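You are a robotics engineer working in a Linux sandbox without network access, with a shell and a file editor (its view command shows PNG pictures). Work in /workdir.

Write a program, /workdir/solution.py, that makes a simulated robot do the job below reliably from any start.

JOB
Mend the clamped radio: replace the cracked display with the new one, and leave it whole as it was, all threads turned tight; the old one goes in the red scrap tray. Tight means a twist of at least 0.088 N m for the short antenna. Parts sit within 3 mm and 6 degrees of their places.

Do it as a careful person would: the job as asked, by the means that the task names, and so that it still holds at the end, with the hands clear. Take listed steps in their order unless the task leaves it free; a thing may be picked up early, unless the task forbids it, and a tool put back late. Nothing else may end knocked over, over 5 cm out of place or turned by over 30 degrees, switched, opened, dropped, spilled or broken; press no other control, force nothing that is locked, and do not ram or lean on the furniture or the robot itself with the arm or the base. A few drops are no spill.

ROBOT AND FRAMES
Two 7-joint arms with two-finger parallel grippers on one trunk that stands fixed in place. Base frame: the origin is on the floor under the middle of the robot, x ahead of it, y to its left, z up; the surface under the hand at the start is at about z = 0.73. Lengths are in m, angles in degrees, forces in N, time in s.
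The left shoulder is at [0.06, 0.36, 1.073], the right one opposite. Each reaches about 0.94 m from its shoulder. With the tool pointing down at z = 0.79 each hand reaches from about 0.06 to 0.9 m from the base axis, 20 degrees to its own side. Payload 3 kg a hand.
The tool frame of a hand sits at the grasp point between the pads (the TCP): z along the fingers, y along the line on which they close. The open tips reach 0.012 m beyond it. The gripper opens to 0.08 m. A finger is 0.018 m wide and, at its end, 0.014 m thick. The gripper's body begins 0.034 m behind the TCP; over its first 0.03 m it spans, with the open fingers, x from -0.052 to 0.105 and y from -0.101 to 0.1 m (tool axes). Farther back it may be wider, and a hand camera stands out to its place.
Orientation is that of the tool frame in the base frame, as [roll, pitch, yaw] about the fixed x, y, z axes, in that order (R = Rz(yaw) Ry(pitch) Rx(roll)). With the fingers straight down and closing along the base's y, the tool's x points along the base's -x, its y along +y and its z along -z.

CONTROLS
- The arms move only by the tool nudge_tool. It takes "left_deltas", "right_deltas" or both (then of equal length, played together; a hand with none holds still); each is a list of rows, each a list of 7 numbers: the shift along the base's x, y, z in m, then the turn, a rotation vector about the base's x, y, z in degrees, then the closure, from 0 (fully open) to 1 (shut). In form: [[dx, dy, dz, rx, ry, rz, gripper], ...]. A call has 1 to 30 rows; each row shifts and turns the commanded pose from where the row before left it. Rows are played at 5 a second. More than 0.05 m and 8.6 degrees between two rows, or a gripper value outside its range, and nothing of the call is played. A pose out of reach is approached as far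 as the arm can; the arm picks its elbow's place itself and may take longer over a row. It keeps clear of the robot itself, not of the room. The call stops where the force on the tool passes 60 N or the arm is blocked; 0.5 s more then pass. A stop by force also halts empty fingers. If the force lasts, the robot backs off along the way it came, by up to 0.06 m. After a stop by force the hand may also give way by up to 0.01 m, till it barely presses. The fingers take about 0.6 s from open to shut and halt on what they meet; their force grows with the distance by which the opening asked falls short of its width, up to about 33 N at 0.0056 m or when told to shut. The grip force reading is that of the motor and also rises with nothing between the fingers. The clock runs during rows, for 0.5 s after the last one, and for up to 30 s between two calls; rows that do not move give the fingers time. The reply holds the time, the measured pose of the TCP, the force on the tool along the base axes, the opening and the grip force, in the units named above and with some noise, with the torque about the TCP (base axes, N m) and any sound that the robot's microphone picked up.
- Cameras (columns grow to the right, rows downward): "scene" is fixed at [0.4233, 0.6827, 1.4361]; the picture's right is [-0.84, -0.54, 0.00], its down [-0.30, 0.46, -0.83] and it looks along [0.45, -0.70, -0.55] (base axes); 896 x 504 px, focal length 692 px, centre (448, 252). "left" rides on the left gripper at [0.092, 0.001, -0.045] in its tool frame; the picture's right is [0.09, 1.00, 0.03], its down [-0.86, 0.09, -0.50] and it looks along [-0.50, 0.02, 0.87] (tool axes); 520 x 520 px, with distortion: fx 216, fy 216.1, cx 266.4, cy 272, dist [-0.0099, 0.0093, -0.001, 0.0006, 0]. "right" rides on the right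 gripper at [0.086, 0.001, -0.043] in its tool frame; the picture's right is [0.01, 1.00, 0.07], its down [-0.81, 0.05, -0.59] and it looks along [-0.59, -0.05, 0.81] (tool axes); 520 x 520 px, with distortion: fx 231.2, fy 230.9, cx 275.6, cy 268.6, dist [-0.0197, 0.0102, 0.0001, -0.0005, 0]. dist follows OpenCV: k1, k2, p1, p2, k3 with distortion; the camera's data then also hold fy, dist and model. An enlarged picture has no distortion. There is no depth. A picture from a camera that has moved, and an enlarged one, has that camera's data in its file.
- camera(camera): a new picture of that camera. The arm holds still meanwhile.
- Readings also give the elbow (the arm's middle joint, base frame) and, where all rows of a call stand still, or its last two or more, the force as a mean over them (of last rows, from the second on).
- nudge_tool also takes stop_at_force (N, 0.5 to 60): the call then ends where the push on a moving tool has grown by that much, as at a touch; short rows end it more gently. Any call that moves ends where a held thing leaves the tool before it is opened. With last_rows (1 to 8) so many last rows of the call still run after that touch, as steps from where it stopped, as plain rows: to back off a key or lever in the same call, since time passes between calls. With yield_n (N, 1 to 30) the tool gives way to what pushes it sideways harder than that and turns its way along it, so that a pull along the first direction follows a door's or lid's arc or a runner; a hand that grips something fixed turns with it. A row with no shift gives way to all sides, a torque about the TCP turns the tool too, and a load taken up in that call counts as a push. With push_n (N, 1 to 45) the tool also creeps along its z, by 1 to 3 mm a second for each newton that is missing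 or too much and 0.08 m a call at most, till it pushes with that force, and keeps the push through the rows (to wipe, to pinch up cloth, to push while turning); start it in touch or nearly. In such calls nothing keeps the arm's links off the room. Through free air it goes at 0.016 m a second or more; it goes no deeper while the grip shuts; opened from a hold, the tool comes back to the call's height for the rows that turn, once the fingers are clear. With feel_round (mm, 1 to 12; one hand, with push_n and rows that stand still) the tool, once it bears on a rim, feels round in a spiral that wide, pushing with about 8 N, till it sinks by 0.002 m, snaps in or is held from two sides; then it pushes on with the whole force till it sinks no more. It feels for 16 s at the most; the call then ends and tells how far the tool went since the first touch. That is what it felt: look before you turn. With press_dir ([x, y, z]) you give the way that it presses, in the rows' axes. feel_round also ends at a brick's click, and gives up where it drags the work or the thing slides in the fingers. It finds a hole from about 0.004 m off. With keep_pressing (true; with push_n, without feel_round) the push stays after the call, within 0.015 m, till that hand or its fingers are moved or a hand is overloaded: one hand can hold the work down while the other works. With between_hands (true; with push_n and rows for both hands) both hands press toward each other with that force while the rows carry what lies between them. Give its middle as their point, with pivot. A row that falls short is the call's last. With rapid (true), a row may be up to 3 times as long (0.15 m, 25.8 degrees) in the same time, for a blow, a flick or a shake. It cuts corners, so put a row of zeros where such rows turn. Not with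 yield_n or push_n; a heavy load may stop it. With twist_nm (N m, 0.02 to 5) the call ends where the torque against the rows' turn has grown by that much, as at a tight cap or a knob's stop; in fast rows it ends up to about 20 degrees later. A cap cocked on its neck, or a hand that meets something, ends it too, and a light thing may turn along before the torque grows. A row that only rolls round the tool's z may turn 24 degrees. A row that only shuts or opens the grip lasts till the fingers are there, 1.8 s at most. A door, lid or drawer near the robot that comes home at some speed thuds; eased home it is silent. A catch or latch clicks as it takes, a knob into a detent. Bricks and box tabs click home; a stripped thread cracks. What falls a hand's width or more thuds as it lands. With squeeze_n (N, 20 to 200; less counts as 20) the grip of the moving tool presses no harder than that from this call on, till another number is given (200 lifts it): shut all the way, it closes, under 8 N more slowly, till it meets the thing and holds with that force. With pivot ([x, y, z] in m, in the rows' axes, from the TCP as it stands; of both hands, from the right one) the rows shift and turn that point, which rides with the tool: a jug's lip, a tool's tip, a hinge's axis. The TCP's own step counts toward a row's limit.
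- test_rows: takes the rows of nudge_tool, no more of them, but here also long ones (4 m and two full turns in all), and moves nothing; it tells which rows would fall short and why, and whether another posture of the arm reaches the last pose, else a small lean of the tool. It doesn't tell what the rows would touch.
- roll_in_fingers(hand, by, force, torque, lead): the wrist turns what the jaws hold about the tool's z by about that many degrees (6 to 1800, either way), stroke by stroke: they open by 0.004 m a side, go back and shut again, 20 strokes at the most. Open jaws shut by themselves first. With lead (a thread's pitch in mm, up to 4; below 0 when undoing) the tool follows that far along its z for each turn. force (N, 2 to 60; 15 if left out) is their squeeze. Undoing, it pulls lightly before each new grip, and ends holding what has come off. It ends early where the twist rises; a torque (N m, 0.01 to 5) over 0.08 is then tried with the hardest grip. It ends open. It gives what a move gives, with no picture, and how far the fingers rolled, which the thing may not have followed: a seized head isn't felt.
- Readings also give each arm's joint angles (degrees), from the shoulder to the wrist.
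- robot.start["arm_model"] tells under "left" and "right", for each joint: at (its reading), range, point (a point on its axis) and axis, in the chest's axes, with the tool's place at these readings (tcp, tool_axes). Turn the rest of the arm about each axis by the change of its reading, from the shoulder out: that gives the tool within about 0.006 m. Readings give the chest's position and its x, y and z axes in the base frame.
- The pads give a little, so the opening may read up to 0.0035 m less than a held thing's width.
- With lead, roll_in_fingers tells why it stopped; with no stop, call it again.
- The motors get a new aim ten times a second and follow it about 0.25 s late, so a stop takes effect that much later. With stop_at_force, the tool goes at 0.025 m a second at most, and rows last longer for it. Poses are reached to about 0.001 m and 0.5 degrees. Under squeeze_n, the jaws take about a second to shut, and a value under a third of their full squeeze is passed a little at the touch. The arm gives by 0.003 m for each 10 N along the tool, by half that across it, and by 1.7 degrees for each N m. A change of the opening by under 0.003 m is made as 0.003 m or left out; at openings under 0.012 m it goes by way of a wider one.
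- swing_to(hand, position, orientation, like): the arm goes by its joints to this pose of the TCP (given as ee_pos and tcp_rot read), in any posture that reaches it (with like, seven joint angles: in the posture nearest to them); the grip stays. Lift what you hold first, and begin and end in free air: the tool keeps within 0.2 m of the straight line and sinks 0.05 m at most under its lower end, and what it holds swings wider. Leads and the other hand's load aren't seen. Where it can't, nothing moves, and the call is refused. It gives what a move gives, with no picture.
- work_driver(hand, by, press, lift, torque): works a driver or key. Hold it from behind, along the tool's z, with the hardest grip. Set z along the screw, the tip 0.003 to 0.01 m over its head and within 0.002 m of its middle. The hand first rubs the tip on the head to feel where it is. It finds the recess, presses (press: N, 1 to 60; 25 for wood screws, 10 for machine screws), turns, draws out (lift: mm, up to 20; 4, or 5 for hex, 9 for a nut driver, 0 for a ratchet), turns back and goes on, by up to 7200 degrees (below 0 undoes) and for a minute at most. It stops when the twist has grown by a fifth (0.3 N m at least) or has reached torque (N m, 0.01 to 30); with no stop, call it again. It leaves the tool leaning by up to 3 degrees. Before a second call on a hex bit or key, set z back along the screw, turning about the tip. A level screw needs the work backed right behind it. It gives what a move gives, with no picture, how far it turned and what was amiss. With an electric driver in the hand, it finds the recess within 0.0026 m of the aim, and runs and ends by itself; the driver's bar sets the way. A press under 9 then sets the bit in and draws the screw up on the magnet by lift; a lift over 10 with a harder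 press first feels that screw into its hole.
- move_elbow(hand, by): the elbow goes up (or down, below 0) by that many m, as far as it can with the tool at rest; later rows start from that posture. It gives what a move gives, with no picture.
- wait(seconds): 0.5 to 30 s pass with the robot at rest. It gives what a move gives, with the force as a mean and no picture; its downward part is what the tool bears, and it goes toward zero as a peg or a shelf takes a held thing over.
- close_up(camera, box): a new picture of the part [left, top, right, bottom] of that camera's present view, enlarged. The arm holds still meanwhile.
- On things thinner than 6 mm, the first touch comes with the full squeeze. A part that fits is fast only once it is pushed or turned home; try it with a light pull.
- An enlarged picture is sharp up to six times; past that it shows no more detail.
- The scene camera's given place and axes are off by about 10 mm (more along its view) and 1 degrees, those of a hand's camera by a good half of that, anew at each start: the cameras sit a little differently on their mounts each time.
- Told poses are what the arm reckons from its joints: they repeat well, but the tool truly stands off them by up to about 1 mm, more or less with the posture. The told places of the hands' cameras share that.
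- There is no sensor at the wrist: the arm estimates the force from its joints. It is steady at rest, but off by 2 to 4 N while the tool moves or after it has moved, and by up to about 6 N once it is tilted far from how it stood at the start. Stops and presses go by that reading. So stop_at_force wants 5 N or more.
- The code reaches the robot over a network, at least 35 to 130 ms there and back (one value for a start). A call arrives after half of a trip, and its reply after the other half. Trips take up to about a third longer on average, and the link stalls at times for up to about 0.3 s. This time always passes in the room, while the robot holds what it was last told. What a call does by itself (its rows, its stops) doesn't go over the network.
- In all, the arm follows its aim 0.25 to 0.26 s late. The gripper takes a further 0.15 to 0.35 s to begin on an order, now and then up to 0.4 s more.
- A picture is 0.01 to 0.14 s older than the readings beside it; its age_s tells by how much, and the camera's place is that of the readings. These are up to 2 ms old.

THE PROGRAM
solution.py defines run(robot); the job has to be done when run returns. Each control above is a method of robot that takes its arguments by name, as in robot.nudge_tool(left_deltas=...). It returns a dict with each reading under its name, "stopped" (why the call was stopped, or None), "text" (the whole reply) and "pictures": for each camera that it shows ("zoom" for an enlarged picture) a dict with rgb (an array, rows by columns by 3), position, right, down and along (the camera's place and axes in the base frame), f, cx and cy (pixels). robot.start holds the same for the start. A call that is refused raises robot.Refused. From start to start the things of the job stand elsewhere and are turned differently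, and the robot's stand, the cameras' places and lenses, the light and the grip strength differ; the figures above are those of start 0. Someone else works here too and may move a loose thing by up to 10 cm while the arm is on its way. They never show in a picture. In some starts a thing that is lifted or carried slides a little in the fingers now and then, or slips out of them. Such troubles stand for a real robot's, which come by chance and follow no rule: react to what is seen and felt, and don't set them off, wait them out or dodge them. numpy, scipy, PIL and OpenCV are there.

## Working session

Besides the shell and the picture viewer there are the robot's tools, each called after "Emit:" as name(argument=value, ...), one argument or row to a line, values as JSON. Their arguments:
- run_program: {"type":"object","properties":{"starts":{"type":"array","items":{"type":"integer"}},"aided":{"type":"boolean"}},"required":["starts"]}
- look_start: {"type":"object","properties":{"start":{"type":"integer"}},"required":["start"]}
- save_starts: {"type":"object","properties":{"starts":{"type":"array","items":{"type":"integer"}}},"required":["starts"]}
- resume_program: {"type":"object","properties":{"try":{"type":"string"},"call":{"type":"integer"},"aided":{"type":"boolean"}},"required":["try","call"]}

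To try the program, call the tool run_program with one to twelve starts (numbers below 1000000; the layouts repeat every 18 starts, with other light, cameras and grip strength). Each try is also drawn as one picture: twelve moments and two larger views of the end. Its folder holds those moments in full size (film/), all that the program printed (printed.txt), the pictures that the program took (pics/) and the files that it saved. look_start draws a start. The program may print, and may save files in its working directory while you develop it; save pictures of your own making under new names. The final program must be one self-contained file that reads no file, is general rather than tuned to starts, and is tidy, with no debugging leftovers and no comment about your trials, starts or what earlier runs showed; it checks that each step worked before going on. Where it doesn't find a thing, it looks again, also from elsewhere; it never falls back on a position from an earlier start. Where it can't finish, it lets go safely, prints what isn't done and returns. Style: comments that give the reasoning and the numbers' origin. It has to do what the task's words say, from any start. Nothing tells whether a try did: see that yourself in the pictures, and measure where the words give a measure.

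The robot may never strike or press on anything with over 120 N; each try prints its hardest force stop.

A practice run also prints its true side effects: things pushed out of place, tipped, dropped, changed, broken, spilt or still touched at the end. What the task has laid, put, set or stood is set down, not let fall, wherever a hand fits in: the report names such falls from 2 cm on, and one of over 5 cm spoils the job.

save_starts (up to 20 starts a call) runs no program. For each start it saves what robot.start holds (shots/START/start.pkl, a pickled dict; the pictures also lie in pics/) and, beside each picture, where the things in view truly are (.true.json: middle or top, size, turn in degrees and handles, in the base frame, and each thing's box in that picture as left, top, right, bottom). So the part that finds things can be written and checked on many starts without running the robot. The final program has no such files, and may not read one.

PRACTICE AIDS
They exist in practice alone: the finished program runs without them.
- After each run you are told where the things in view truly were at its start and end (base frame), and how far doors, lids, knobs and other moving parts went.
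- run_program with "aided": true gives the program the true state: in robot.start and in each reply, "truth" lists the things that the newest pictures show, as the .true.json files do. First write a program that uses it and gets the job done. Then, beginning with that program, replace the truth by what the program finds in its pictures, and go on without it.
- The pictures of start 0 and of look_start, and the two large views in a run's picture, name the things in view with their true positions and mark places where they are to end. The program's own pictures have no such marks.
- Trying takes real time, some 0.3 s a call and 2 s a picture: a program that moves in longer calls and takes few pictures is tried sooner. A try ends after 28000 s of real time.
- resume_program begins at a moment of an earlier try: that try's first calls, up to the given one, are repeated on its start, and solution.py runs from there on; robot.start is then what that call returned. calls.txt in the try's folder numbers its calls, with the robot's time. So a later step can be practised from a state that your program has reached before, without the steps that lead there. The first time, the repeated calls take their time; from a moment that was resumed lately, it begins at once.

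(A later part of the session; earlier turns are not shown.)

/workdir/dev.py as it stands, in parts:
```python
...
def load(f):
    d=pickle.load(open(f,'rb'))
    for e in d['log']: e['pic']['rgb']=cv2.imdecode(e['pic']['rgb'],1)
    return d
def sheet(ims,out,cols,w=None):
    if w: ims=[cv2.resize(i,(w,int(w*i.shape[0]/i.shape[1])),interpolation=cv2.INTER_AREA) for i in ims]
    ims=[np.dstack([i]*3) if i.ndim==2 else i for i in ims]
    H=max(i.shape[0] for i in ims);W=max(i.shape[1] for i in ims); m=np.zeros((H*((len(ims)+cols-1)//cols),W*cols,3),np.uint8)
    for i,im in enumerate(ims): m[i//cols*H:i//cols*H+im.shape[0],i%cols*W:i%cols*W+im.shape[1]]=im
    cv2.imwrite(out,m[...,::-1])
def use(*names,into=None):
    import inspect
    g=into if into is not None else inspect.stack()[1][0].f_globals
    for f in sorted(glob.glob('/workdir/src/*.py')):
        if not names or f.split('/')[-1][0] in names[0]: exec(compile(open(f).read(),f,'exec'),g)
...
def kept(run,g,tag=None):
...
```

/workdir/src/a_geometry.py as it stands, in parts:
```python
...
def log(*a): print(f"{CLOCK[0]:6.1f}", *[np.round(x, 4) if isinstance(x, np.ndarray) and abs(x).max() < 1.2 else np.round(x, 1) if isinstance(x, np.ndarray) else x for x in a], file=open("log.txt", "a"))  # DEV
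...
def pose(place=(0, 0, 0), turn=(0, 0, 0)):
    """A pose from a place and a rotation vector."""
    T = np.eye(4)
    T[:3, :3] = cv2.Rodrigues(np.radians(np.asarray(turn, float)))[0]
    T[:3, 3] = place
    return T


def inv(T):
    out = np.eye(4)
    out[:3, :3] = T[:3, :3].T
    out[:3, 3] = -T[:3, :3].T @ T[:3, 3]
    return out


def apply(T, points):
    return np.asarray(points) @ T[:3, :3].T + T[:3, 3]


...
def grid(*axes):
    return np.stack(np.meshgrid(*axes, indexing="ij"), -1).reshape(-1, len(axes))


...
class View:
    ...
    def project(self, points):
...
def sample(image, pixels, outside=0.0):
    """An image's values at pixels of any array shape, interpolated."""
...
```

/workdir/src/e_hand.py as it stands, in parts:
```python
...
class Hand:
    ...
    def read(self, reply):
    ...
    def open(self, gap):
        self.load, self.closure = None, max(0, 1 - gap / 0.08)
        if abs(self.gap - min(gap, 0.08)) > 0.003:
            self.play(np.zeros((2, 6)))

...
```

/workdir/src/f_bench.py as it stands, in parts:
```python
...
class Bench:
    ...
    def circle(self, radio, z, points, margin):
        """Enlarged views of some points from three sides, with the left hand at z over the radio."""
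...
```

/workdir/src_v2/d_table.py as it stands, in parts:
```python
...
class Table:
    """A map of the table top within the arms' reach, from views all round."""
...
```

```bash
cd /workdir && cat src/h_job.py
```

```text
# ---------------------------------------------------------------------------
# The repair
# ---------------------------------------------------------------------------

class Repair(Handling):
    PITCH = 0.75  # mm; the antenna's thread
    TIGHT = 0.1  # N m; the 0.088 asked for, and a little for the wrist's rough estimate
    FIRM = 0.14  # N m; a margin on top of that, about where the pads begin to slip

    def __init__(self, robot):
        super().__init__(robot)
        self.parts = {}
        self.missing = {}  # lost things, with the place where each was last

    def look_round(self):
        self.things = [self.tray]
        scale, views = self.find_radio()
        self.table = Table(views, self.radio[:3, 3])
        self.find_leaflet(views)
        # The pictures give the housing's top to 0.5 mm, but the table only to 3 mm.
        whole = self.add(Thing("radio", radio_shape().scaled(scale), self.radio))
        top = self.level + 0.154 * scale[2]
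        self.level = self.feel_table()
        log("level", round(self.level, 4), round((top - self.level) / 0.154, 4))  # DEV
        self.radio, scale[2] = at_height(self.radio, self.level), (top - self.level) / 0.154
        self.things.remove(whole)
        self.model_parts(scale)
        for thing in (self.tray, self.parts["new display"]):
            self.locate(thing, self.radio[:3, 3], views)

    def model_parts(self, scale):
        self.chassis = self.add(Thing("chassis", chassis_shape().scaled(scale), self.radio))
        layout = radio_parts()
        layout["new display"] = (display_shape(), layout["cracked display"][1])
        for name, (shape, place) in layout.items():
            shape = shape.scaled(scale)
            top = shape.size[2]
            grip, squeeze, parking = {
                # The knobs stand too close for a finger between them: close from front and back.
                "antenna": (tool_pose((0, 0, top - 0.021), -90), 30, (-0.12, 0.25, 0)),
                "knob": (tool_pose((0, 0, 0.014), -90), 200, (-0.13, 0.12, 0)),
                "housing": (tool_pose((0, 0, top - 0.012)), 35, (0, 0.2, 0)),
                # 4 mm forward, to keep the fingers off the chassis behind it.
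                "display": (tool_pose((-0.004, 0, top - 0.004)), 25, (-0.15, 0, 0)),
            }[name.split()[-1]]
            home = self.radio @ pose(np.array(place) * scale / 1000)
            self.parts[name] = self.add(Part(name, shape, home, grip, squeeze, parking))
        self.parts["new display"].T = None

    def roll(self, part, by, **options):
        """Turn the antenna in (by above 0) or out; tells why the wrist stopped, if it did."""
        hand = self.left
        hand.load = None
        reply = hand.read(hand.robot.roll_in_fingers(hand=hand.side, by=by, force=40,
                                                     lead=self.PITCH if by > 0 else -self.PITCH, **options))
        log("roll", options, reply.get("fingers rolled"), hand.gap, (hand.T @ hand.hold - part.home)[:3, 3] * 1000)  # DEV
        holding = hand.gap < part.width(part.grip)
        hand.load, hand.closure = (part, 1.0) if holding else (None, 1 - hand.gap / 0.08)
        hand.aim = hand.T
        return reply["stopped"]

    def screw(self, part, way, **options):
        """Roll the held antenna in (way 1) or out (-1) until the wrist stops; tells why it did."""
        hand = self.left
        for _ in range(4):  # a call makes about two and a half turns; the thread has under four
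            stopped = self.roll(part, 1800 * way, **options)
            if stopped:
                return stopped
            # The strokes leave the tool leaning a little: set it straight and grip anew.
            hand.open(part.opening(part.grip))
            hand.move(at_height(part.home @ part.grip, hand.T[2, 3]))
            hand.close(part, inv(hand.hold))
        return "it keeps turning"

    def lift_off(self, part):
        """Take a part off the radio."""
        hand, seated = self.left, part.T is part.home
        self.engage(hand)
        self.travel(hand, self.over(part, part.T @ part.grip))
        before = part.T @ part.grip  # DEV
        self.grasp(hand, part, part.grip)
        hand.move(hand.T)  # the pads have pulled the arm onto the part: follow, so that nothing binds
        log("pulled", part.name, (hand.T - before)[:3, 3] * 1000, turn_between(before, hand.T))  # DEV
        gripped_at = hand.T
        if part.name == "antenna" and "come off" not in self.screw(part, -1):
            hand.open(part.opening(part.grip))
            raise Lost(part, hand)
        # A knob takes up to 42 N, under which the arm gives by up to 25 mm.
        clear = (part.home @ inv(hand.hold))[2, 3] + self.clear_height(part) + 0.02
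        if hand.go_to_height(clear, 0.004, stop_at_force=55):
            hand.open(part.opening(part.grip))
            raise Lost(part, hand)
        # How it lies in the fingers tells its place in the radio more finely than the survey did.
        distance, angle = hand.check_hold()
        if seated and distance < 0.003 and angle < 3:  # else it has slid since
            part.home = gripped_at @ hand.hold

    def take_off(self, name):
        if self.parts[name].on_radio():
            self.lift_off(self.parts[name])
            self.park(self.left)

    def scrap(self):
        part, hand = self.parts["cracked display"], self.left
        offsets = grid(span(0.018, 0.018), span(0.018, 0.018), [TRAY_FLOOR])
        spots = apply(self.tray.T, offsets), 30 * np.linalg.norm(offsets[:, :2], axis=1)
        if part.on_radio():
            self.lift_off(part)
            self.parts["new display"].home = part.home
            if not self.put_down(hand, spots):
                self.park(hand)
        for _ in range(3):
            if (part.done and self.in_tray(part.middle)) or self.carry(part, spots):
                return
            if not self.carry(part, self.spots(part.parking, part.shape.size)):
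                break
        if not self.in_tray(part.middle):
            raise Failed("no hand can bring the cracked display to the tray")

    def slide_on(self, part, short):
        """Lower the held part until it is no more than short over its place.

        The fits leave 0.5 mm of play. Where the part catches, it is lifted a little
        and tried again close to where it sank deepest, since its edges are bevelled.
        """
        hand = self.left
        over = shifted(part.home, (self.clear_height(part) + 0.01) * Z)
        self.travel(hand, over @ inv(hand.hold))
        for tries in (7, 19, 37):
            hand.check_hold()
            distance, angle = apart(inv(hand.hold), part.grip)
            if distance > 0.006 or angle > 8:  # held like this, a finger would meet the radio
                raise Mishap(f"the {part.name} has slid in the fingers")
            T, z = part.home @ inv(hand.hold), (over @ inv(hand.hold))[2, 3] - 0.005
            untried = np.vstack([np.zeros(3), *(turned([(0.8 * ring, 0)], 6 * ring) for ring in range(1, 5))])
            deepest = np.array([0, 0, np.inf])
            for _ in range(tries):
                k = np.linalg.norm(untried[:, :2] - 0.8 * deepest[:2], axis=1).argmin()
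                hand.move(at_height(shifted(T, untried[k]), z))
                borne = hand.lower(T[2, 3] - 0.008, step=0.003)
                reached = (hand.T - T)[:3, 3]
                log("slide", part.name, (untried[k, :2] * 1000).round(1), (reached * 1000).round(1))  # DEV
                if borne and reached[2] < short:
                    return
                untried, deepest = np.delete(untried, k, 0), min(deepest, reached, key=lambda place: place[2])
                z = hand.T[2, 3] + 0.004
                hand.go_to_height(z)
            hand.go_to_height((over @ inv(hand.hold))[2, 3], 0.005)
        raise Mishap(f"the {part.name} does not go on")

    def press_home(self, part):
        """Push a knob down with the shut fingertips until it is heard to snap."""
        hand = self.left
        above = self.over(part, part.home @ part.grip)
        for force in (48, 55):
            if "snap" in hand.heard:
                break
            hand.move(above)
            hand.open(0)
            hand.go_to_height(above[2, 3] - 0.012)
            hand.rise(-0.048, 0.002, stop_at_force=force)
            log("press", part.name, force, round((hand.T[2, 3] - above[2, 3] + 0.02) * 1000, 1), hand.force[2])  # DEV
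            hand.go_to_height(above[2, 3])
        if "snap" not in hand.heard:
            raise Lost(part, hand)

    def put_on(self, name):
        part, hand = self.parts[name], self.left
        if part.done and part.T is part.home:
            return
        self.lift_off(part) if part.on_radio() else self.fetch(part)
        hand.heard = ""
        self.slide_on(part, 0.0055 if part.round else 0.003)
        if name == "antenna":
            if "torque asked" not in self.screw(part, 1, torque=self.TIGHT):
                hand.open(part.opening(part.grip))
                raise Lost(part, hand)
            self.roll(part, 60, torque=self.FIRM)
        hand.go_to_height(hand.T[2, 3])  # end any push first, or the hand would jump
        hand.open(part.opening(part.grip))
        part.T, part.felt = part.home, True
        hand.go_to_height(self.over(part, hand.T)[2, 3], 0.01)
        if name.endswith("knob"):
            self.press_home(part)
        part.done = True
        self.recheck(hand, part)

    def recover(self, mishap):
        """Put down what is held, and find what has gone missing."""
        log("RECOVER", mishap)  # DEV
        if isinstance(mishap, Lost):
            self.missing[mishap.thing] = mishap.near
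        for hand in (self.left, self.right):
            if hand.load:
                self.park(hand)
        for thing, near in list(self.missing.items()):
            thing.T = None
            at_radio = isinstance(thing, Part) and np.linalg.norm((near - self.radio[:3, 3])[:2]) < 0.06
            if not (at_radio and self.find_on_seat(thing)):
                self.locate(thing, near)
            del self.missing[thing]

    def persist(self, step, *names):
        mishap = None
        for _ in range(8):
            try:
                if mishap:
                    self.recover(mishap)
                return step(*names)
            except Mishap as error:
                mishap = error
        raise Failed(f"{mishap}, also after trying again")

    def withdraw(self):
        """Set down what is held and take the hands away."""
        for hand in (self.left, self.right):
            if hand.load:
                with contextlib.suppress(Lost):
                    self.park(hand)
        self.engage(None)

    def steps(self):
        """Stripping, and then building up in the leaflet's order."""
        outer = ["antenna", "volume knob", "channel knob", "housing"]
        return [("find the radio, the tray and the new display", self.look_round),
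                *[(f"take off the {name}", self.take_off, name) for name in outer],
                ("put the cracked display in the tray", self.scrap),
                *[(f"fit the {name}", self.put_on, name) for name in ["new display", *outer[::-1]]],
                ("take the hands away", self.withdraw)]


def run(robot):
    repair = Repair(robot)
    steps = repair.steps()
    for n, (_, *step) in enumerate(steps):
        try:
            log("=====", _)  # DEV
            repair.persist(*step)
        except (Failed, robot.Refused) as error:
            with contextlib.suppress(Failed, Mishap, robot.Refused):
                repair.withdraw()
            print(f"Stopped: {error}. Not done: " + "; ".join(what for what, *_ in steps[n:]))
            return
    print("The radio is mended.")
```

```bash
cd /workdir && cat dev.py ed.py lg.sh t_v.py; ls runs | tail -20; ls runs/027_start43
```

```text
import pickle,cv2,glob,numpy as np
def load(f):
    d=pickle.load(open(f,'rb'))
    for e in d['log']: e['pic']['rgb']=cv2.imdecode(e['pic']['rgb'],1)
    return d
def sheet(ims,out,cols,w=None):
    if w: ims=[cv2.resize(i,(w,int(w*i.shape[0]/i.shape[1])),interpolation=cv2.INTER_AREA) for i in ims]
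    ims=[np.dstack([i]*3) if i.ndim==2 else i for i in ims]
    H=max(i.shape[0] for i in ims);W=max(i.shape[1] for i in ims); m=np.zeros((H*((len(ims)+cols-1)//cols),W*cols,3),np.uint8)
    for i,im in enumerate(ims): m[i//cols*H:i//cols*H+im.shape[0],i%cols*W:i%cols*W+im.shape[1]]=im
    cv2.imwrite(out,m[...,::-1])
def use(*names,into=None):
    import inspect
    g=into if into is not None else inspect.stack()[1][0].f_globals
    for f in sorted(glob.glob('/workdir/src/*.py')):
        if not names or f.split('/')[-1][0] in names[0]: exec(compile(open(f).read(),f,'exec'),g)
def sets(pat='runs/01[01]_*/data.pkl'): return sorted(glob.glob(pat),key=lambda f:int(f.split('start')[1].split('/')[0]))
np.set_printoptions(precision=4,suppress=True,linewidth=200)
def draw(view,shape,pts,g,im=None,col=(255,0,0),sp=0.0015):
    im=view.rgb.copy() if im is None else im
    o=g['Outline'](view,shape,pts,sp)
    for u,n in zip(view.project(o.points(pts)),o.outward):
        cv2.line(im,tuple(np.round(u).astype(int).tolist()),tuple(np.round(u+3*n).astype(int).tolist()),col,1)
    return im
def views_of(f,g,tags,side=None):
    C=pickle.load(open('/workdir/cal.pkl','rb')); d=load(f); out=[]
    for e in d['log']:
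        if e['tag'] in tags and side in (None,e['side']):
            v=g['View'](e['pic'],C[f,e['side']]); T=g['pose'](e['p']); T[:3,:3]=e['R']
            for b in g['finger_bodies'](e['gap']): v.hide(g['apply'](T,b))
            out.append(v)
    return out,d['truth']
def kept(run,g,tag=None):
    def un(x):
        if isinstance(x,dict) and 'VIEW' in x:
            v=g['View'].__new__(g['View']); v.__dict__.update(x['VIEW']); v.rgb=cv2.imdecode(v.rgb,1); v.usable=cv2.imdecode(v.usable,0); return v
        return [un(y) for y in x] if isinstance(x,list) else x
    f=open(f'{run}/keep.pkl','rb')
    while True:
        try: t,c,x=pickle.load(f)
        except EOFError: return
        if tag in (None,t): yield t,c,un(x)
def thaw(run,g,k=-1):
    s=[x for t,c,x in kept(run,g,'bench')][k]
    def mk(cls,d): o=g[cls].__new__(g[cls]); o.__dict__.update(d); return o
    B=mk('Repair',dict(radio=s['radio'],level=s['level'],table=mk('Table',s['table'])))
    for k,d in s['hands'].items():
        h=mk('Hand',d); h.load=None; h.reaches=lambda poses: True; setattr(B,k,h)
    B.things=[mk(c,{**d,'shape':mk('Shape',d['shape'])}) for c,d in s['things']]; B.parts={t.name:t for t in B.things}; B.tray=B.parts['scrap tray']
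    B.engage=lambda h: None; g['keep']=lambda t,x:x; g['log']=print
    return B
def plan_view(B,scale=1500):
    im=np.zeros((int(.8*scale),int(1.0*scale),3),np.uint8)
    for cloud,ch in ((B.table.clutter,0),(B.known(),1)):
        for p in cloud[np.argsort(cloud[:,2])]:
            c=[0,0,0]; c[ch]=int(min(255,80+(p[2]-B.level)*2500)); cv2.circle(im,(int((0.55-p[1])*scale),int((1.1-p[0])*scale)),3,c,-1)
    return im
def sub(letter,old,new,count=1):
    import glob
    f,=glob.glob(f'/workdir/src/{letter}_*.py'); s=open(f).read()
    assert old in s, ('missing',old[:70])
    assert count==0 or s.count(old)==count, ('count',s.count(old),old[:70])
    open(f,'w').write(s.replace(old,new))
def cut(letter,a,b,new):
    import glob
    f,=glob.glob(f'/workdir/src/{letter}_*.py'); s=open(f).read()
    i=s.index(a); j=s.index(b,i+1) if b else len(s)
    open(f,'w').write(s[:i]+new+s[j:])
#!/bin/bash
# lg.sh RUN PATTERN : grep the logs of a run
for d in $(ls -d runs/$1_start* | sort -t t -k3 -n); do grep -E "$2" $d/log.txt | cut -c1-${3:-150} | sed "s/^/${d#runs/*_start} /"; done
from dev import *
use('abcdefgh')
import sys
ims=[]; A=sys.argv[1:]
for run,t0,t1 in zip(A[::3],A[1::3],A[2::3]):
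  for t,c,x in kept(run if '/' in run else 'runs/'+run.replace('_','_start'),globals()):
    if t in('still','hold') and float(t0)<=c<=float(t1):
        name,pts,T,v=x
        sh={**{k:s for k,(s,_) in radio_parts().items()},'new display':display_shape(),'scrap tray':tray_shape()}[name]
        sh=sh.scaled(np.ptp(pts,axis=0)/sh.size)
        im=draw(v,sh,apply(T,sh.points),globals())
        im=cv2.resize(im,(400,400),interpolation=cv2.INTER_AREA); cv2.putText(im,f'{run[-2:]} {t} {c:.0f} {name}',(5,20),0,0.6,(255,255,0),2); ims.append(im)
sheet(ims[:12],'/tmp/v.png',4)
021_start8
021_start9
022_start8
023_start8
024_start8
025_start8
026_start3
026_start5
027_start37
027_start38
027_start42
027_start43
027_start46
027_start47
027_start48
027_start49
027_start50
027_start51
027_start52
027_start53
calls.txt
film
film.png
keep.pkl
log.txt
pics
printed.txt
solution.py
```

```bash
cd /workdir && cut -c1-150 runs/027_start43/log.txt | grep -v "^ *[0-9.]* \(slide\|untwist\|  candidate\|mount\|roll\|pulled\)" | head -90
```

```text
   0.0 ===== find the radio, the tray and the new display
  25.9 radio 0.67 [0.5986 0.1114 0.6931] [0.9623 0.9623 0.9893]
  43.1 radio 0.78 [0.5988 0.1108 0.6923] -5.5 [0.9877 0.9877 0.9951]
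  43.1 leaflet 0.71 [0.8074 0.0921 0.6923] [1.0689 0.9521 0.9353]
  53.4 level 0.6923 0.9949
  53.4 locate scrap tray 0.82 [ 0.4829 -0.0711  0.6923]
  81.5   ways [0.75 0.63 0.44 0.49 0.38 0.38 0.4  0.41]
  81.5 locate new display 0.75 [ 0.6246 -0.0697  0.6923]
  81.5 ===== take off the antenna
  98.4 close antenna 0.0134 0.0162 [-0.1 -1.4  0.2]
 175.6 close antenna 0.0136 0.0162 [ 0.1  -0.49  0.4 ]
 198.6 !! None it has come off its thread and is still held [0.6077 0.1281 0.9193]
 200.6 hold antenna 0.66 [-0.3189  0.0316 -1.0538] [ 0.1 -0.1 -0. ]
 200.6 plan antenna 5 0.0
 200.6 placing antenna left [0.4997 0.3702 0.7558] [  0.  -0. -45.]
 210.2 hold antenna 0.6 [ 0.3898 -0.0368 -0.4267] [ 0.  -0.1 -0. ]
 214.9 set down antenna 1.0
 217.5 still antenna 0.86 [ 0.7358 -0.8478  0.    ] 0.0
 217.5 ===== take off the volume knob
 225.6 close volume knob 0.017 0.0176 [-1.7 -0.5  0.3]
 228.9 !! pop None [0.6035 0.0894 0.8951]
 228.9 hold volume knob 0.97 [-1.3  0.   1.5] [-0.  0. -0.]
 228.9 plan volume knob 17 0.0
 228.9 placing volume knob left [0.4794 0.2411 0.707 ] [ -0.  -0. -60.]
 233.2 hold volume knob 0.9 [ 0.1242 -0.0569 -0.0628] [ 0.  0. -0.]
 237.9 set down volume knob -1.5
 240.3 still volume knob 0.83 [-1.4  2.3  0. ] 0.0
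 240.3 ===== take off the channel knob
 249.4 close channel knob 0.0132 0.0138 [-1.  -0.4  2. ]
 252.8 !! pop None [0.605  0.1083 0.8966]
 252.8 hold channel knob 0.95 [-1.2 -0.   0.9] [ 0. -0. -0.]
 252.8 plan channel knob 16 0.0
 252.8 placing channel knob left [0.4492 0.1709 0.7075] [  0.   0. -45.]
 257.1 hold channel knob 0.9 [-0.0659  0.0413  0.7602] [-0. -0. -0.]
 261.8 set down channel knob -1.2
 264.2 still channel knob 0.89 [-1.9  2.1  0. ] 0.0
 264.2 ===== take off the housing
 275.7 close housing 0.0588 0.0593 [ 0.24 -0.59  0.73]
 285.9 hold housing 0.84 [ 0.712   0.0667 -0.3792] [ 0.1  0.1 -0.1]
 285.9 plan housing 7 0.0
 285.9 placing housing left [0.6204 0.3095 0.7999] [ -0.  -0. -45.]
 290.5 hold housing 0.77 [ 0.0258 -0.0419  0.0025] [-0.  0. -0.]
 295.2 set down housing 0.5
 297.8 still housing 0.88 [-0.1793  0.2729  0.    ] 0.2
 297.8 ===== put the cracked display in the tray
 309.1 close cracked display 0.0408 0.0415 [-0.4  -0.92  0.63]
 315.1 hold cracked display 0.98 [1.1333 0.0326 0.236 ] [-0.1  1.6  0. ]
 315.1 plan cracked display 9 0.4
 315.1 placing cracked display left [ 0.4857 -0.0728  0.7315] [  1.   1. 150.]
 323.3 hold cracked display 0.98 [-0.1922  0.0371  0.1685] [-0.1  0.1 -0.1]
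 323.3 still scrap tray 0.94 [-1.7  1.1  0. ] 0.5
 328.2 set down cracked display -0.3
 330.4 still cracked display 0.99 [-0.4468 -0.0197  0.    ] 0.0
 330.4 ===== fit the new display
 330.4 pick new display left [ 0.6275 -0.0725  0.7281] [  0.   0. 136.]
 332.6 still new display 0.93 [ 0.  -1.7  0. ] 0.1
 338.6 close new display 0.0408 0.0415 [ 0.14 -0.81  1.08]
 349.0 hold new display 1.0 [-0.9607 -0.0077  0.2256] [0.2 1.6 0.2]
 360.7 still new display 0.79 [0.5165 0.0095 0.    ] 0.1
 360.7 ===== fit the housing
 360.7 pick housing left [0.6206 0.3103 0.8006] [  0.  -0. -45.]
 364.4 still housing 0.95 [-0.3341  0.4354  0.    ] 0.1
 372.0 close housing 0.059 0.0593 [-0.5 -1.7  0.3]
 375.2 !! thud stopped in row 6 (left hand): the held thing left the tool; the commanded pose is now the  [0.6207 0.3101 0.9984]
 375.2 RECOVER the housing is not where it should be
 412.2   ways [0.62 0.59 0.53 0.54]
 412.2 locate housing 0.62 [0.7587 0.4256 0.7115]
 422.4 plan housing 66 2.2
 422.4 pick housing left [0.6761 0.3556 0.7115] [ 6. -8. 40.]
 426.4 still housing 0.64 [-0.7175 -0.4629  0.    ] 0.0
 434.1 close housing 0.0592 0.0593 [-0.5 -2.2  0.6]
 435.3 plan housing 8 2.0
 435.3 placing housing left [0.5904 0.3002 0.8006] [-40.  69.  30.]
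 439.2 hold housing 0.54 [-2.2 -0.2  1.2] [ 0.1 -0.3  0.2]
 443.7 set down housing -0.7
 446.1 still housing 0.6 [ 0.0423 -0.1127  0.    ] 0.2
 446.1 pick housing left [0.5895 0.2994 0.8006] [ 0. -0. 30.]
 449.7 still housing 0.68 [-0.1876 -0.1152  0.    ] 0.0
 455.9 close housing 0.059 0.0593 [-0.1 -0.6  1.2]
 461.1 hold housing 0.64 [-0.126 -0.139  0.248] [ 0.1  0.8 -0.1]
 493.0 hold housing 0.65 [ 0.3196  0.0529 -0.1684] [-0.1  0.3  0. ]
 577.8 hold housing 0.62 [ 0.4265  0.3234 -0.3965] [-0.3  0.2  0.1]
 739.9 RECOVER the housing does not go on
 739.9 plan housing 6 0.0
 739.9 placing housing left [0.6197 0.3103 0.8   ] [ -1.  -1. -45.]
 744.2 hold housing 0.63 [ 0.5978  0.221  -0.7403] [-0.4  0.5 -0.1]
 749.0 set down housing -0.4
 751.6 still housing 0.71 [-0.823  -0.1251  0.    ] 0.0
 751.6 pick housing left [0.62   0.3115 0.8006] [  0.   0. -45.]
 753.2 still housing 0.76 [-0.7355 -0.1276  0.    ] 0.1
```

```bash
cd /workdir && cat > t_i.py <<'E'
from dev import *
use('abcdefgh')
import sys
ims=[]; A=sys.argv[1:]
for run,t0,k in zip(A[::3],A[1::3],A[2::3]):
  for t,c,x in kept('runs/'+run.replace('_','_start'),globals(),'inspect'):
    if abs(c-float(t0))<2:
        name,pts,guesses,close,level=x
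        print(name,[ (g[:3,3].round(3),len(v)) for g,v in zip(guesses,close)])
        for v in close[int(k)]: ims.append(cv2.resize(v.rgb,(400,400),interpolation=cv2.INTER_AREA))
        while len(ims)%5: ims.append(ims[0]*0)
sheet(ims[:15],'/tmp/v.png',5)
E
./lg.sh 027 'locate (hous|new d|chan|vol|ant|crack)|!! thud' 120 | grep -v " [0-9][0-9]\.[0-9] locate new"; grep -B8 "locate housing" runs/027_start43/log.txt | grep cand | head -5;  grep -B8 "locate housing" runs/027_start46/log.txt | grep cand | head -5
```

```text
43  375.2 !! thud stopped in row 6 (left hand): the held thing left the tool; the commanded pose is now the  [0.6207 0.3101
43  412.2 locate housing 0.62 [0.7587 0.4256 0.7115]
43 2561.2 !! thud, thud stopped in row 8 (left hand): the held thing left the tool; the commanded pose is now the  [0.619  
46  386.0 !! thud stopped in row 12 (left hand): the held thing left the tool; the commanded pose is now the [0.5988 0.2193
46  418.2 locate housing 0.86 [0.6288 0.3936 0.7129]
46  518.3 !! thud stopped in row 30 (left hand): the held thing left the tool; the commanded pose is now the [0.6452 0.2843
48  507.4 locate volume knob 0.52 [0.6465 0.1236 0.6857]
50  115.4 locate new display 0.63 [0.5189 0.1309 0.7263]
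51  317.2 !! thud stopped in row 9 (left hand): the held thing left the tool; the commanded pose is now the  [0.6852 0.0134
51  353.6 locate new display 0.65 [0.6909 0.0275 0.7299]
51  410.8 locate new display 0.61 [0.6896 0.0274 0.7299]
53  194.3 !! thud stopped in row 21 (left hand): the held thing left the tool; the commanded pose is now the [0.5506 0.2495
53  223.8 locate antenna 0.8 [0.5498 0.2569 0.6935]
53  422.1 !! thud stopped in row 9 (left hand): the held thing left the tool; the commanded pose is now the  [0.6637 0.1376
53  459.0 locate housing 0.75 [0.6197 0.1328 0.7242]
53  565.9 locate channel knob 0.9 [0.5659 0.118  0.6935]
 412.2   candidate housing 0.62 5 [0.7587 0.4256 0.7115] [-0.7628 -0.6466  0.    ] 40
 412.2   candidate housing 0.25 5 [0.6849 0.3611 0.8126] [-0.  0. -1.] 40
 412.2   candidate housing 0.24 5 [0.7408 0.2916 0.7219] [-0.6574  0.7535  0.    ] -139
 412.2   candidate housing 0.09 5 [0.7806 0.3293 0.7115] [-0.5125  0.8587  0.    ] -59
 412.2   candidate housing 0.29 5 [0.6627 0.3541 0.7115] [0.7602 0.6497 0.    ] -139
 418.2   candidate housing 0.38 5 [0.5431 0.3685 0.7129] [0.8169 0.5768 0.    ] -145
 418.2   candidate housing 0.57 5 [0.6312 0.3898 0.7129] [-0.5768  0.8169  0.    ] -55
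 418.2   candidate housing 0.39 5 [0.6523 0.3597 0.7129] [-0.5753  0.818   0.    ] -235
 418.2   candidate housing 0.55 4 [0.6214 0.4042 0.7129] [-0.5777  0.8163 -0.    ] -55
```

```bash
cd /workdir && grep -h "candidate housing" runs/027_start46/log.txt runs/027_start53/log.txt | cut -c1-90; python t_i.py 027_43 412.2 0 027_46 418.2 0 027_53 459.0 0
```

```text
 418.2   candidate housing 0.86 4 [0.6288 0.3936 0.7129] [-0.5774  0.8165  0.    ] -55
 418.2   candidate housing 0.38 5 [0.5431 0.3685 0.7129] [0.8169 0.5768 0.    ] -145
 418.2   candidate housing 0.57 5 [0.6312 0.3898 0.7129] [-0.5768  0.8169  0.    ] -55
 418.2   candidate housing 0.39 5 [0.6523 0.3597 0.7129] [-0.5753  0.818   0.    ] -235
 418.2   candidate housing 0.55 4 [0.6214 0.4042 0.7129] [-0.5777  0.8163 -0.    ] -55
 459.0   candidate housing 0.75 5 [0.6197 0.1328 0.7242] [-0.5932  0.8051  0.    ] -27
 459.0   candidate housing 0.42 5 [0.6104 0.1457 0.7242] [-0.5964  0.8027  0.    ] -143
 459.0   candidate housing 0.13 5 [0.5187 0.0958 0.7242] [0.8548 0.5189 0.    ] -239
 459.0   candidate housing 0.43 5 [0.6107 0.1457 0.7242] [-0.5994  0.8005  0.    ] -143
 459.0   candidate housing 0.16 5 [0.5709 0.1961 0.8166] [-0.  0. -1.] 30
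housing [(array([0.669, 0.351, 0.711]), 5), (array([0.685, 0.36 , 0.692]), 5), (array([0.761, 0.311, 0.711]), 5), (array([0.78 , 0.328, 0.711]), 5), (array([0.664, 0.333, 0.722]), 5)]
housing [(array([0.623, 0.391, 0.713]), 4), (array([0.547, 0.359, 0.713]), 5), (array([0.658, 0.379, 0.713]), 5), (array([0.658, 0.336, 0.713]), 5), (array([0.564, 0.427, 0.724]), 4)]
housing [(array([0.545, 0.227, 0.724]), 5), (array([0.525, 0.252, 0.724]), 5), (array([0.522, 0.099, 0.724]), 5), (array([0.653, 0.194, 0.713]), 5), (array([0.529, 0.117, 0.724]), 5)]
```

View /tmp/v.png

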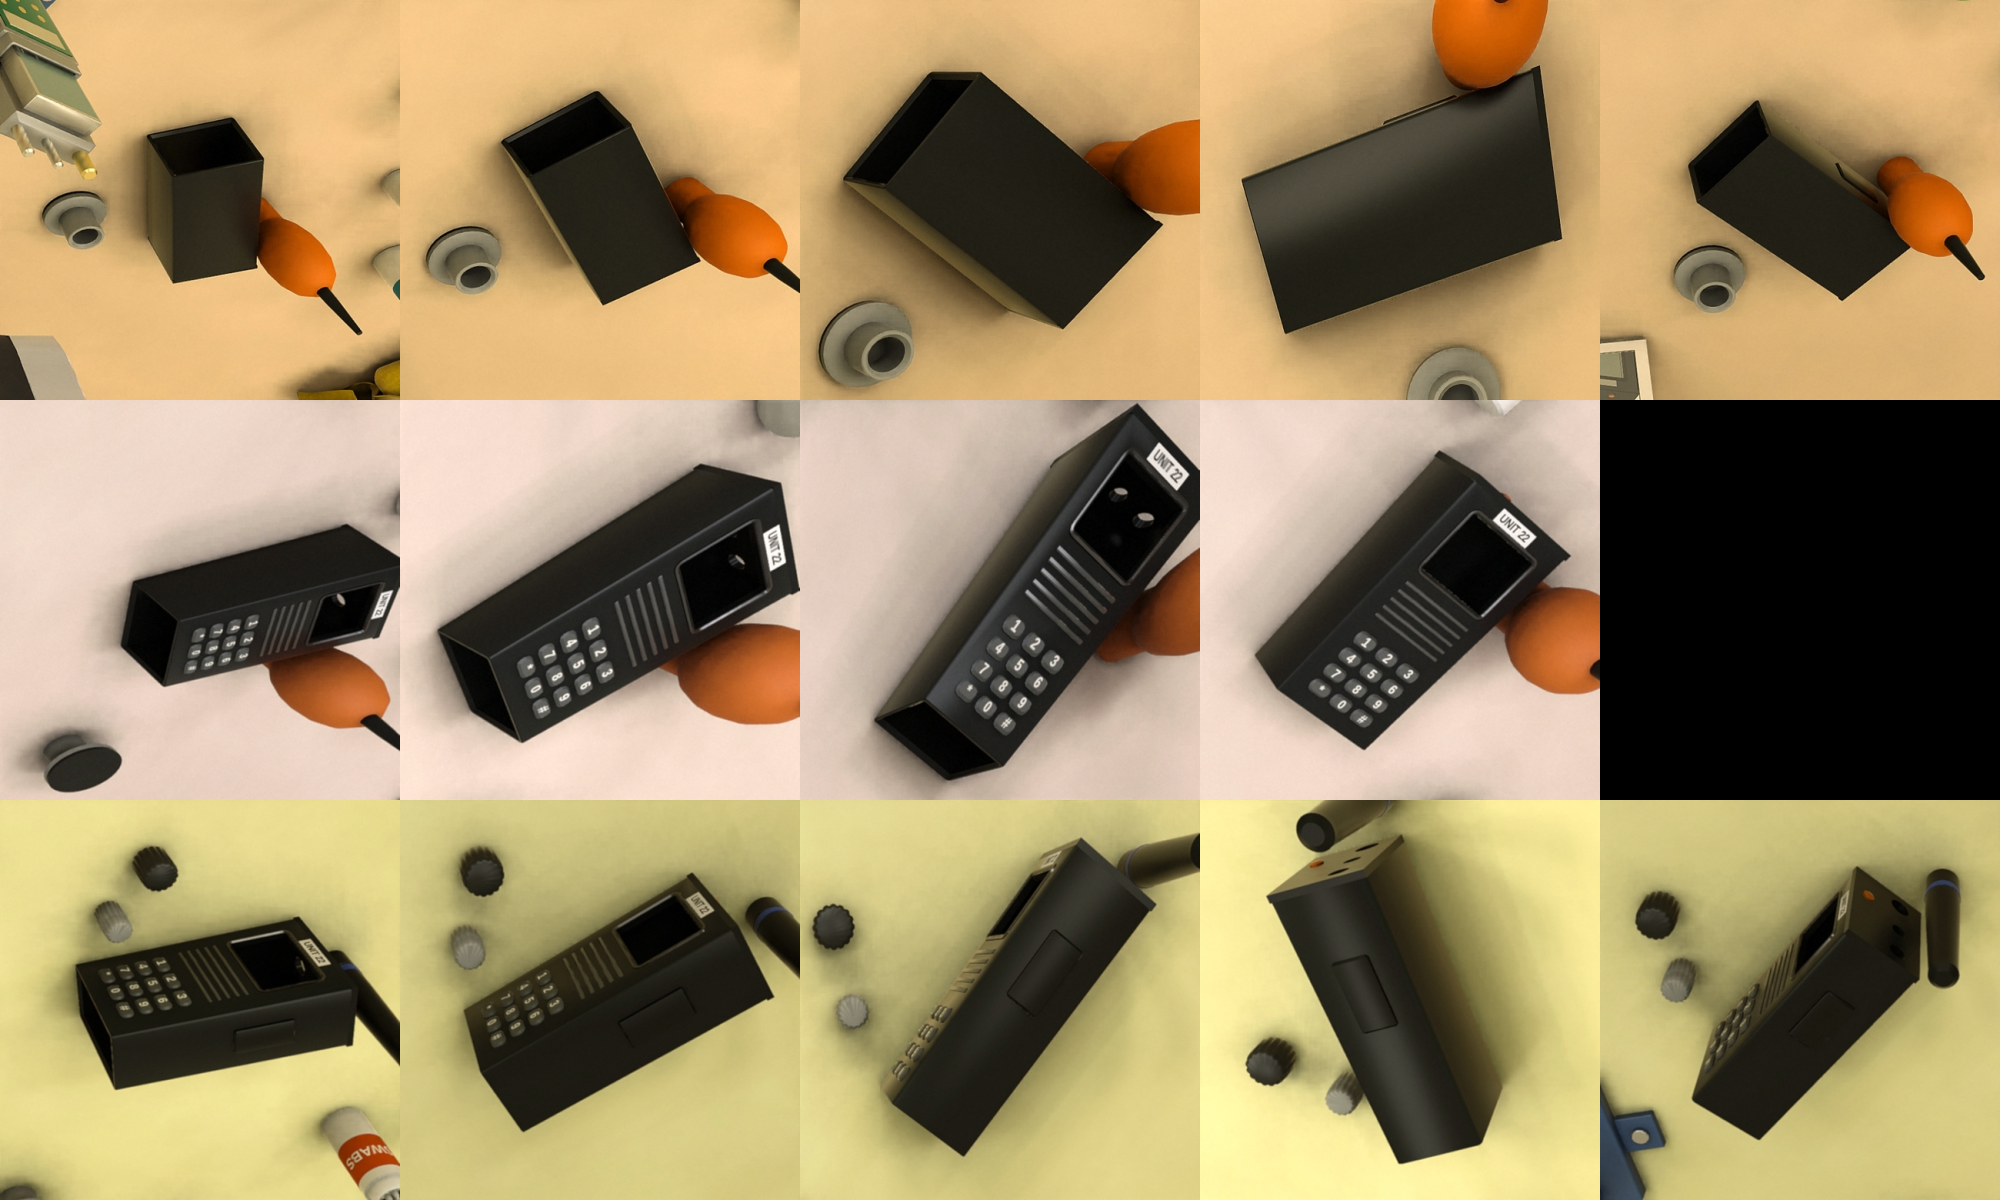

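```bash
cd /workdir && ls shots/0/pics; python - <<'E'
import json,glob,cv2,numpy as np
from dev import *
ims=[]
for s in range(18):
    fs=glob.glob(f'shots/{s}/pics/*.true.json')
    th={}
    for f in fs:
        d=json.load(open(f))
        d=d if isinstance(d,list) else d.get('things',d)
        for t in (d if isinstance(d,list) else []): th[t['name']]=t
    if s==0: print(json.dumps(list(th.values())[:2])[:600]); print([(k,v.get('size')) for k,v in th.items()])
E
```

```text
000_left.json
000_left.png
000_left.true.json
000_right.json
000_right.png
000_right.true.json
000_scene.json
000_scene.png
000_scene.true.json
[{"name": "new display", "centre": [0.9, -0.13, 0.75], "size": [0.043, 0.011, 0.041], "yaw": 23.0, "tilt": 0, "foot_top_z": [0.73, 0.77], "box": [108, 342, 129, 364]}, {"name": "radio housing", "centre": [0.699, 0.078, 0.825], "size": [0.062, 0.04, 0.122], "yaw": -87.0, "tilt": 0, "foot_top_z": [0.764, 0.887], "box": [139, 300, 196, 357]}]
[('new display', [0.043, 0.011, 0.041]), ('radio housing', [0.062, 0.04, 0.122]), ('channel knob', [0.015, 0.015, 0.02]), ('volume knob', [0.019, 0.019, 0.017]), ('short antenna', [0.017, 0.017, 0.088]), ('cracked display', [0.043, 0.011, 0.041]), ('red scrap tray', [0.09, 0.085]), ('brush cap', [0.026, 0.026, 0.04]), ('scrap tray', [0.098, 0.093, 0.022]), ('display holder', [0.032, 0.061, 0.016]), ('tube cap', [0.029, 0.029, 0.02]), ('battery pocket', [0.067, 0.023, 0.034])]
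```

```bash
cd /workdir && cat > t_plan.py <<'E'
from dev import *
use('abcdefgh')
import re
ims=[]
for run in sorted(glob.glob('runs/027_*')):
    L=open(run+'/log.txt').read()
    m=re.findall(r'radio [\d.]+ \[([^\]]*)\] (-?[\d.]+) \[',L)[0]
    p=np.array(m[0].split(),float); R=pose(p,float(m[1])*Z)
    views=next(kept(run,globals(),'survey'))[2]
    tb=Table(views,p)
    xs=np.arange(0.3,-0.35,-0.002); ys=np.arange(0.55,-0.45,-0.002)
    P=apply(R,grid(xs,ys,[0])).reshape(len(xs),len(ys),3)
    st=np.array([np.where(sample(v.usable,v.project(P))[...,None]>0,sample(v.rgb,v.project(P)).astype(float),np.nan) for v in views])
    im=np.nan_to_num(np.nanmedian(st,0)).astype(np.uint8).copy()
    for q in apply(inv(R),tb.clutter):
        if q[2]>0.035: cv2.circle(im,(int((0.55-q[1])/0.002),int((0.3-q[0])/0.002)),1,(255,0,255),-1)
    for x in np.arange(-0.3,0.31,0.1):
        for y in np.arange(-0.4,0.51,0.1): cv2.drawMarker(im,(int((0.55-y)/0.002),int((0.3-x)/0.002)),(0,0,255),cv2.MARKER_CROSS,5)
    cv2.putText(im,f'{run[-2:]} {p[0]:.2f} {p[1]:.2f} {m[1]}',(5,15),0,0.5,(255,0,0),2); ims.append(im)
sheet(ims,'/tmp/v.png',4)
E
python t_plan.py 2>&1 | grep -v Warn | grep -v nanmed
```

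```text
(no output)
```

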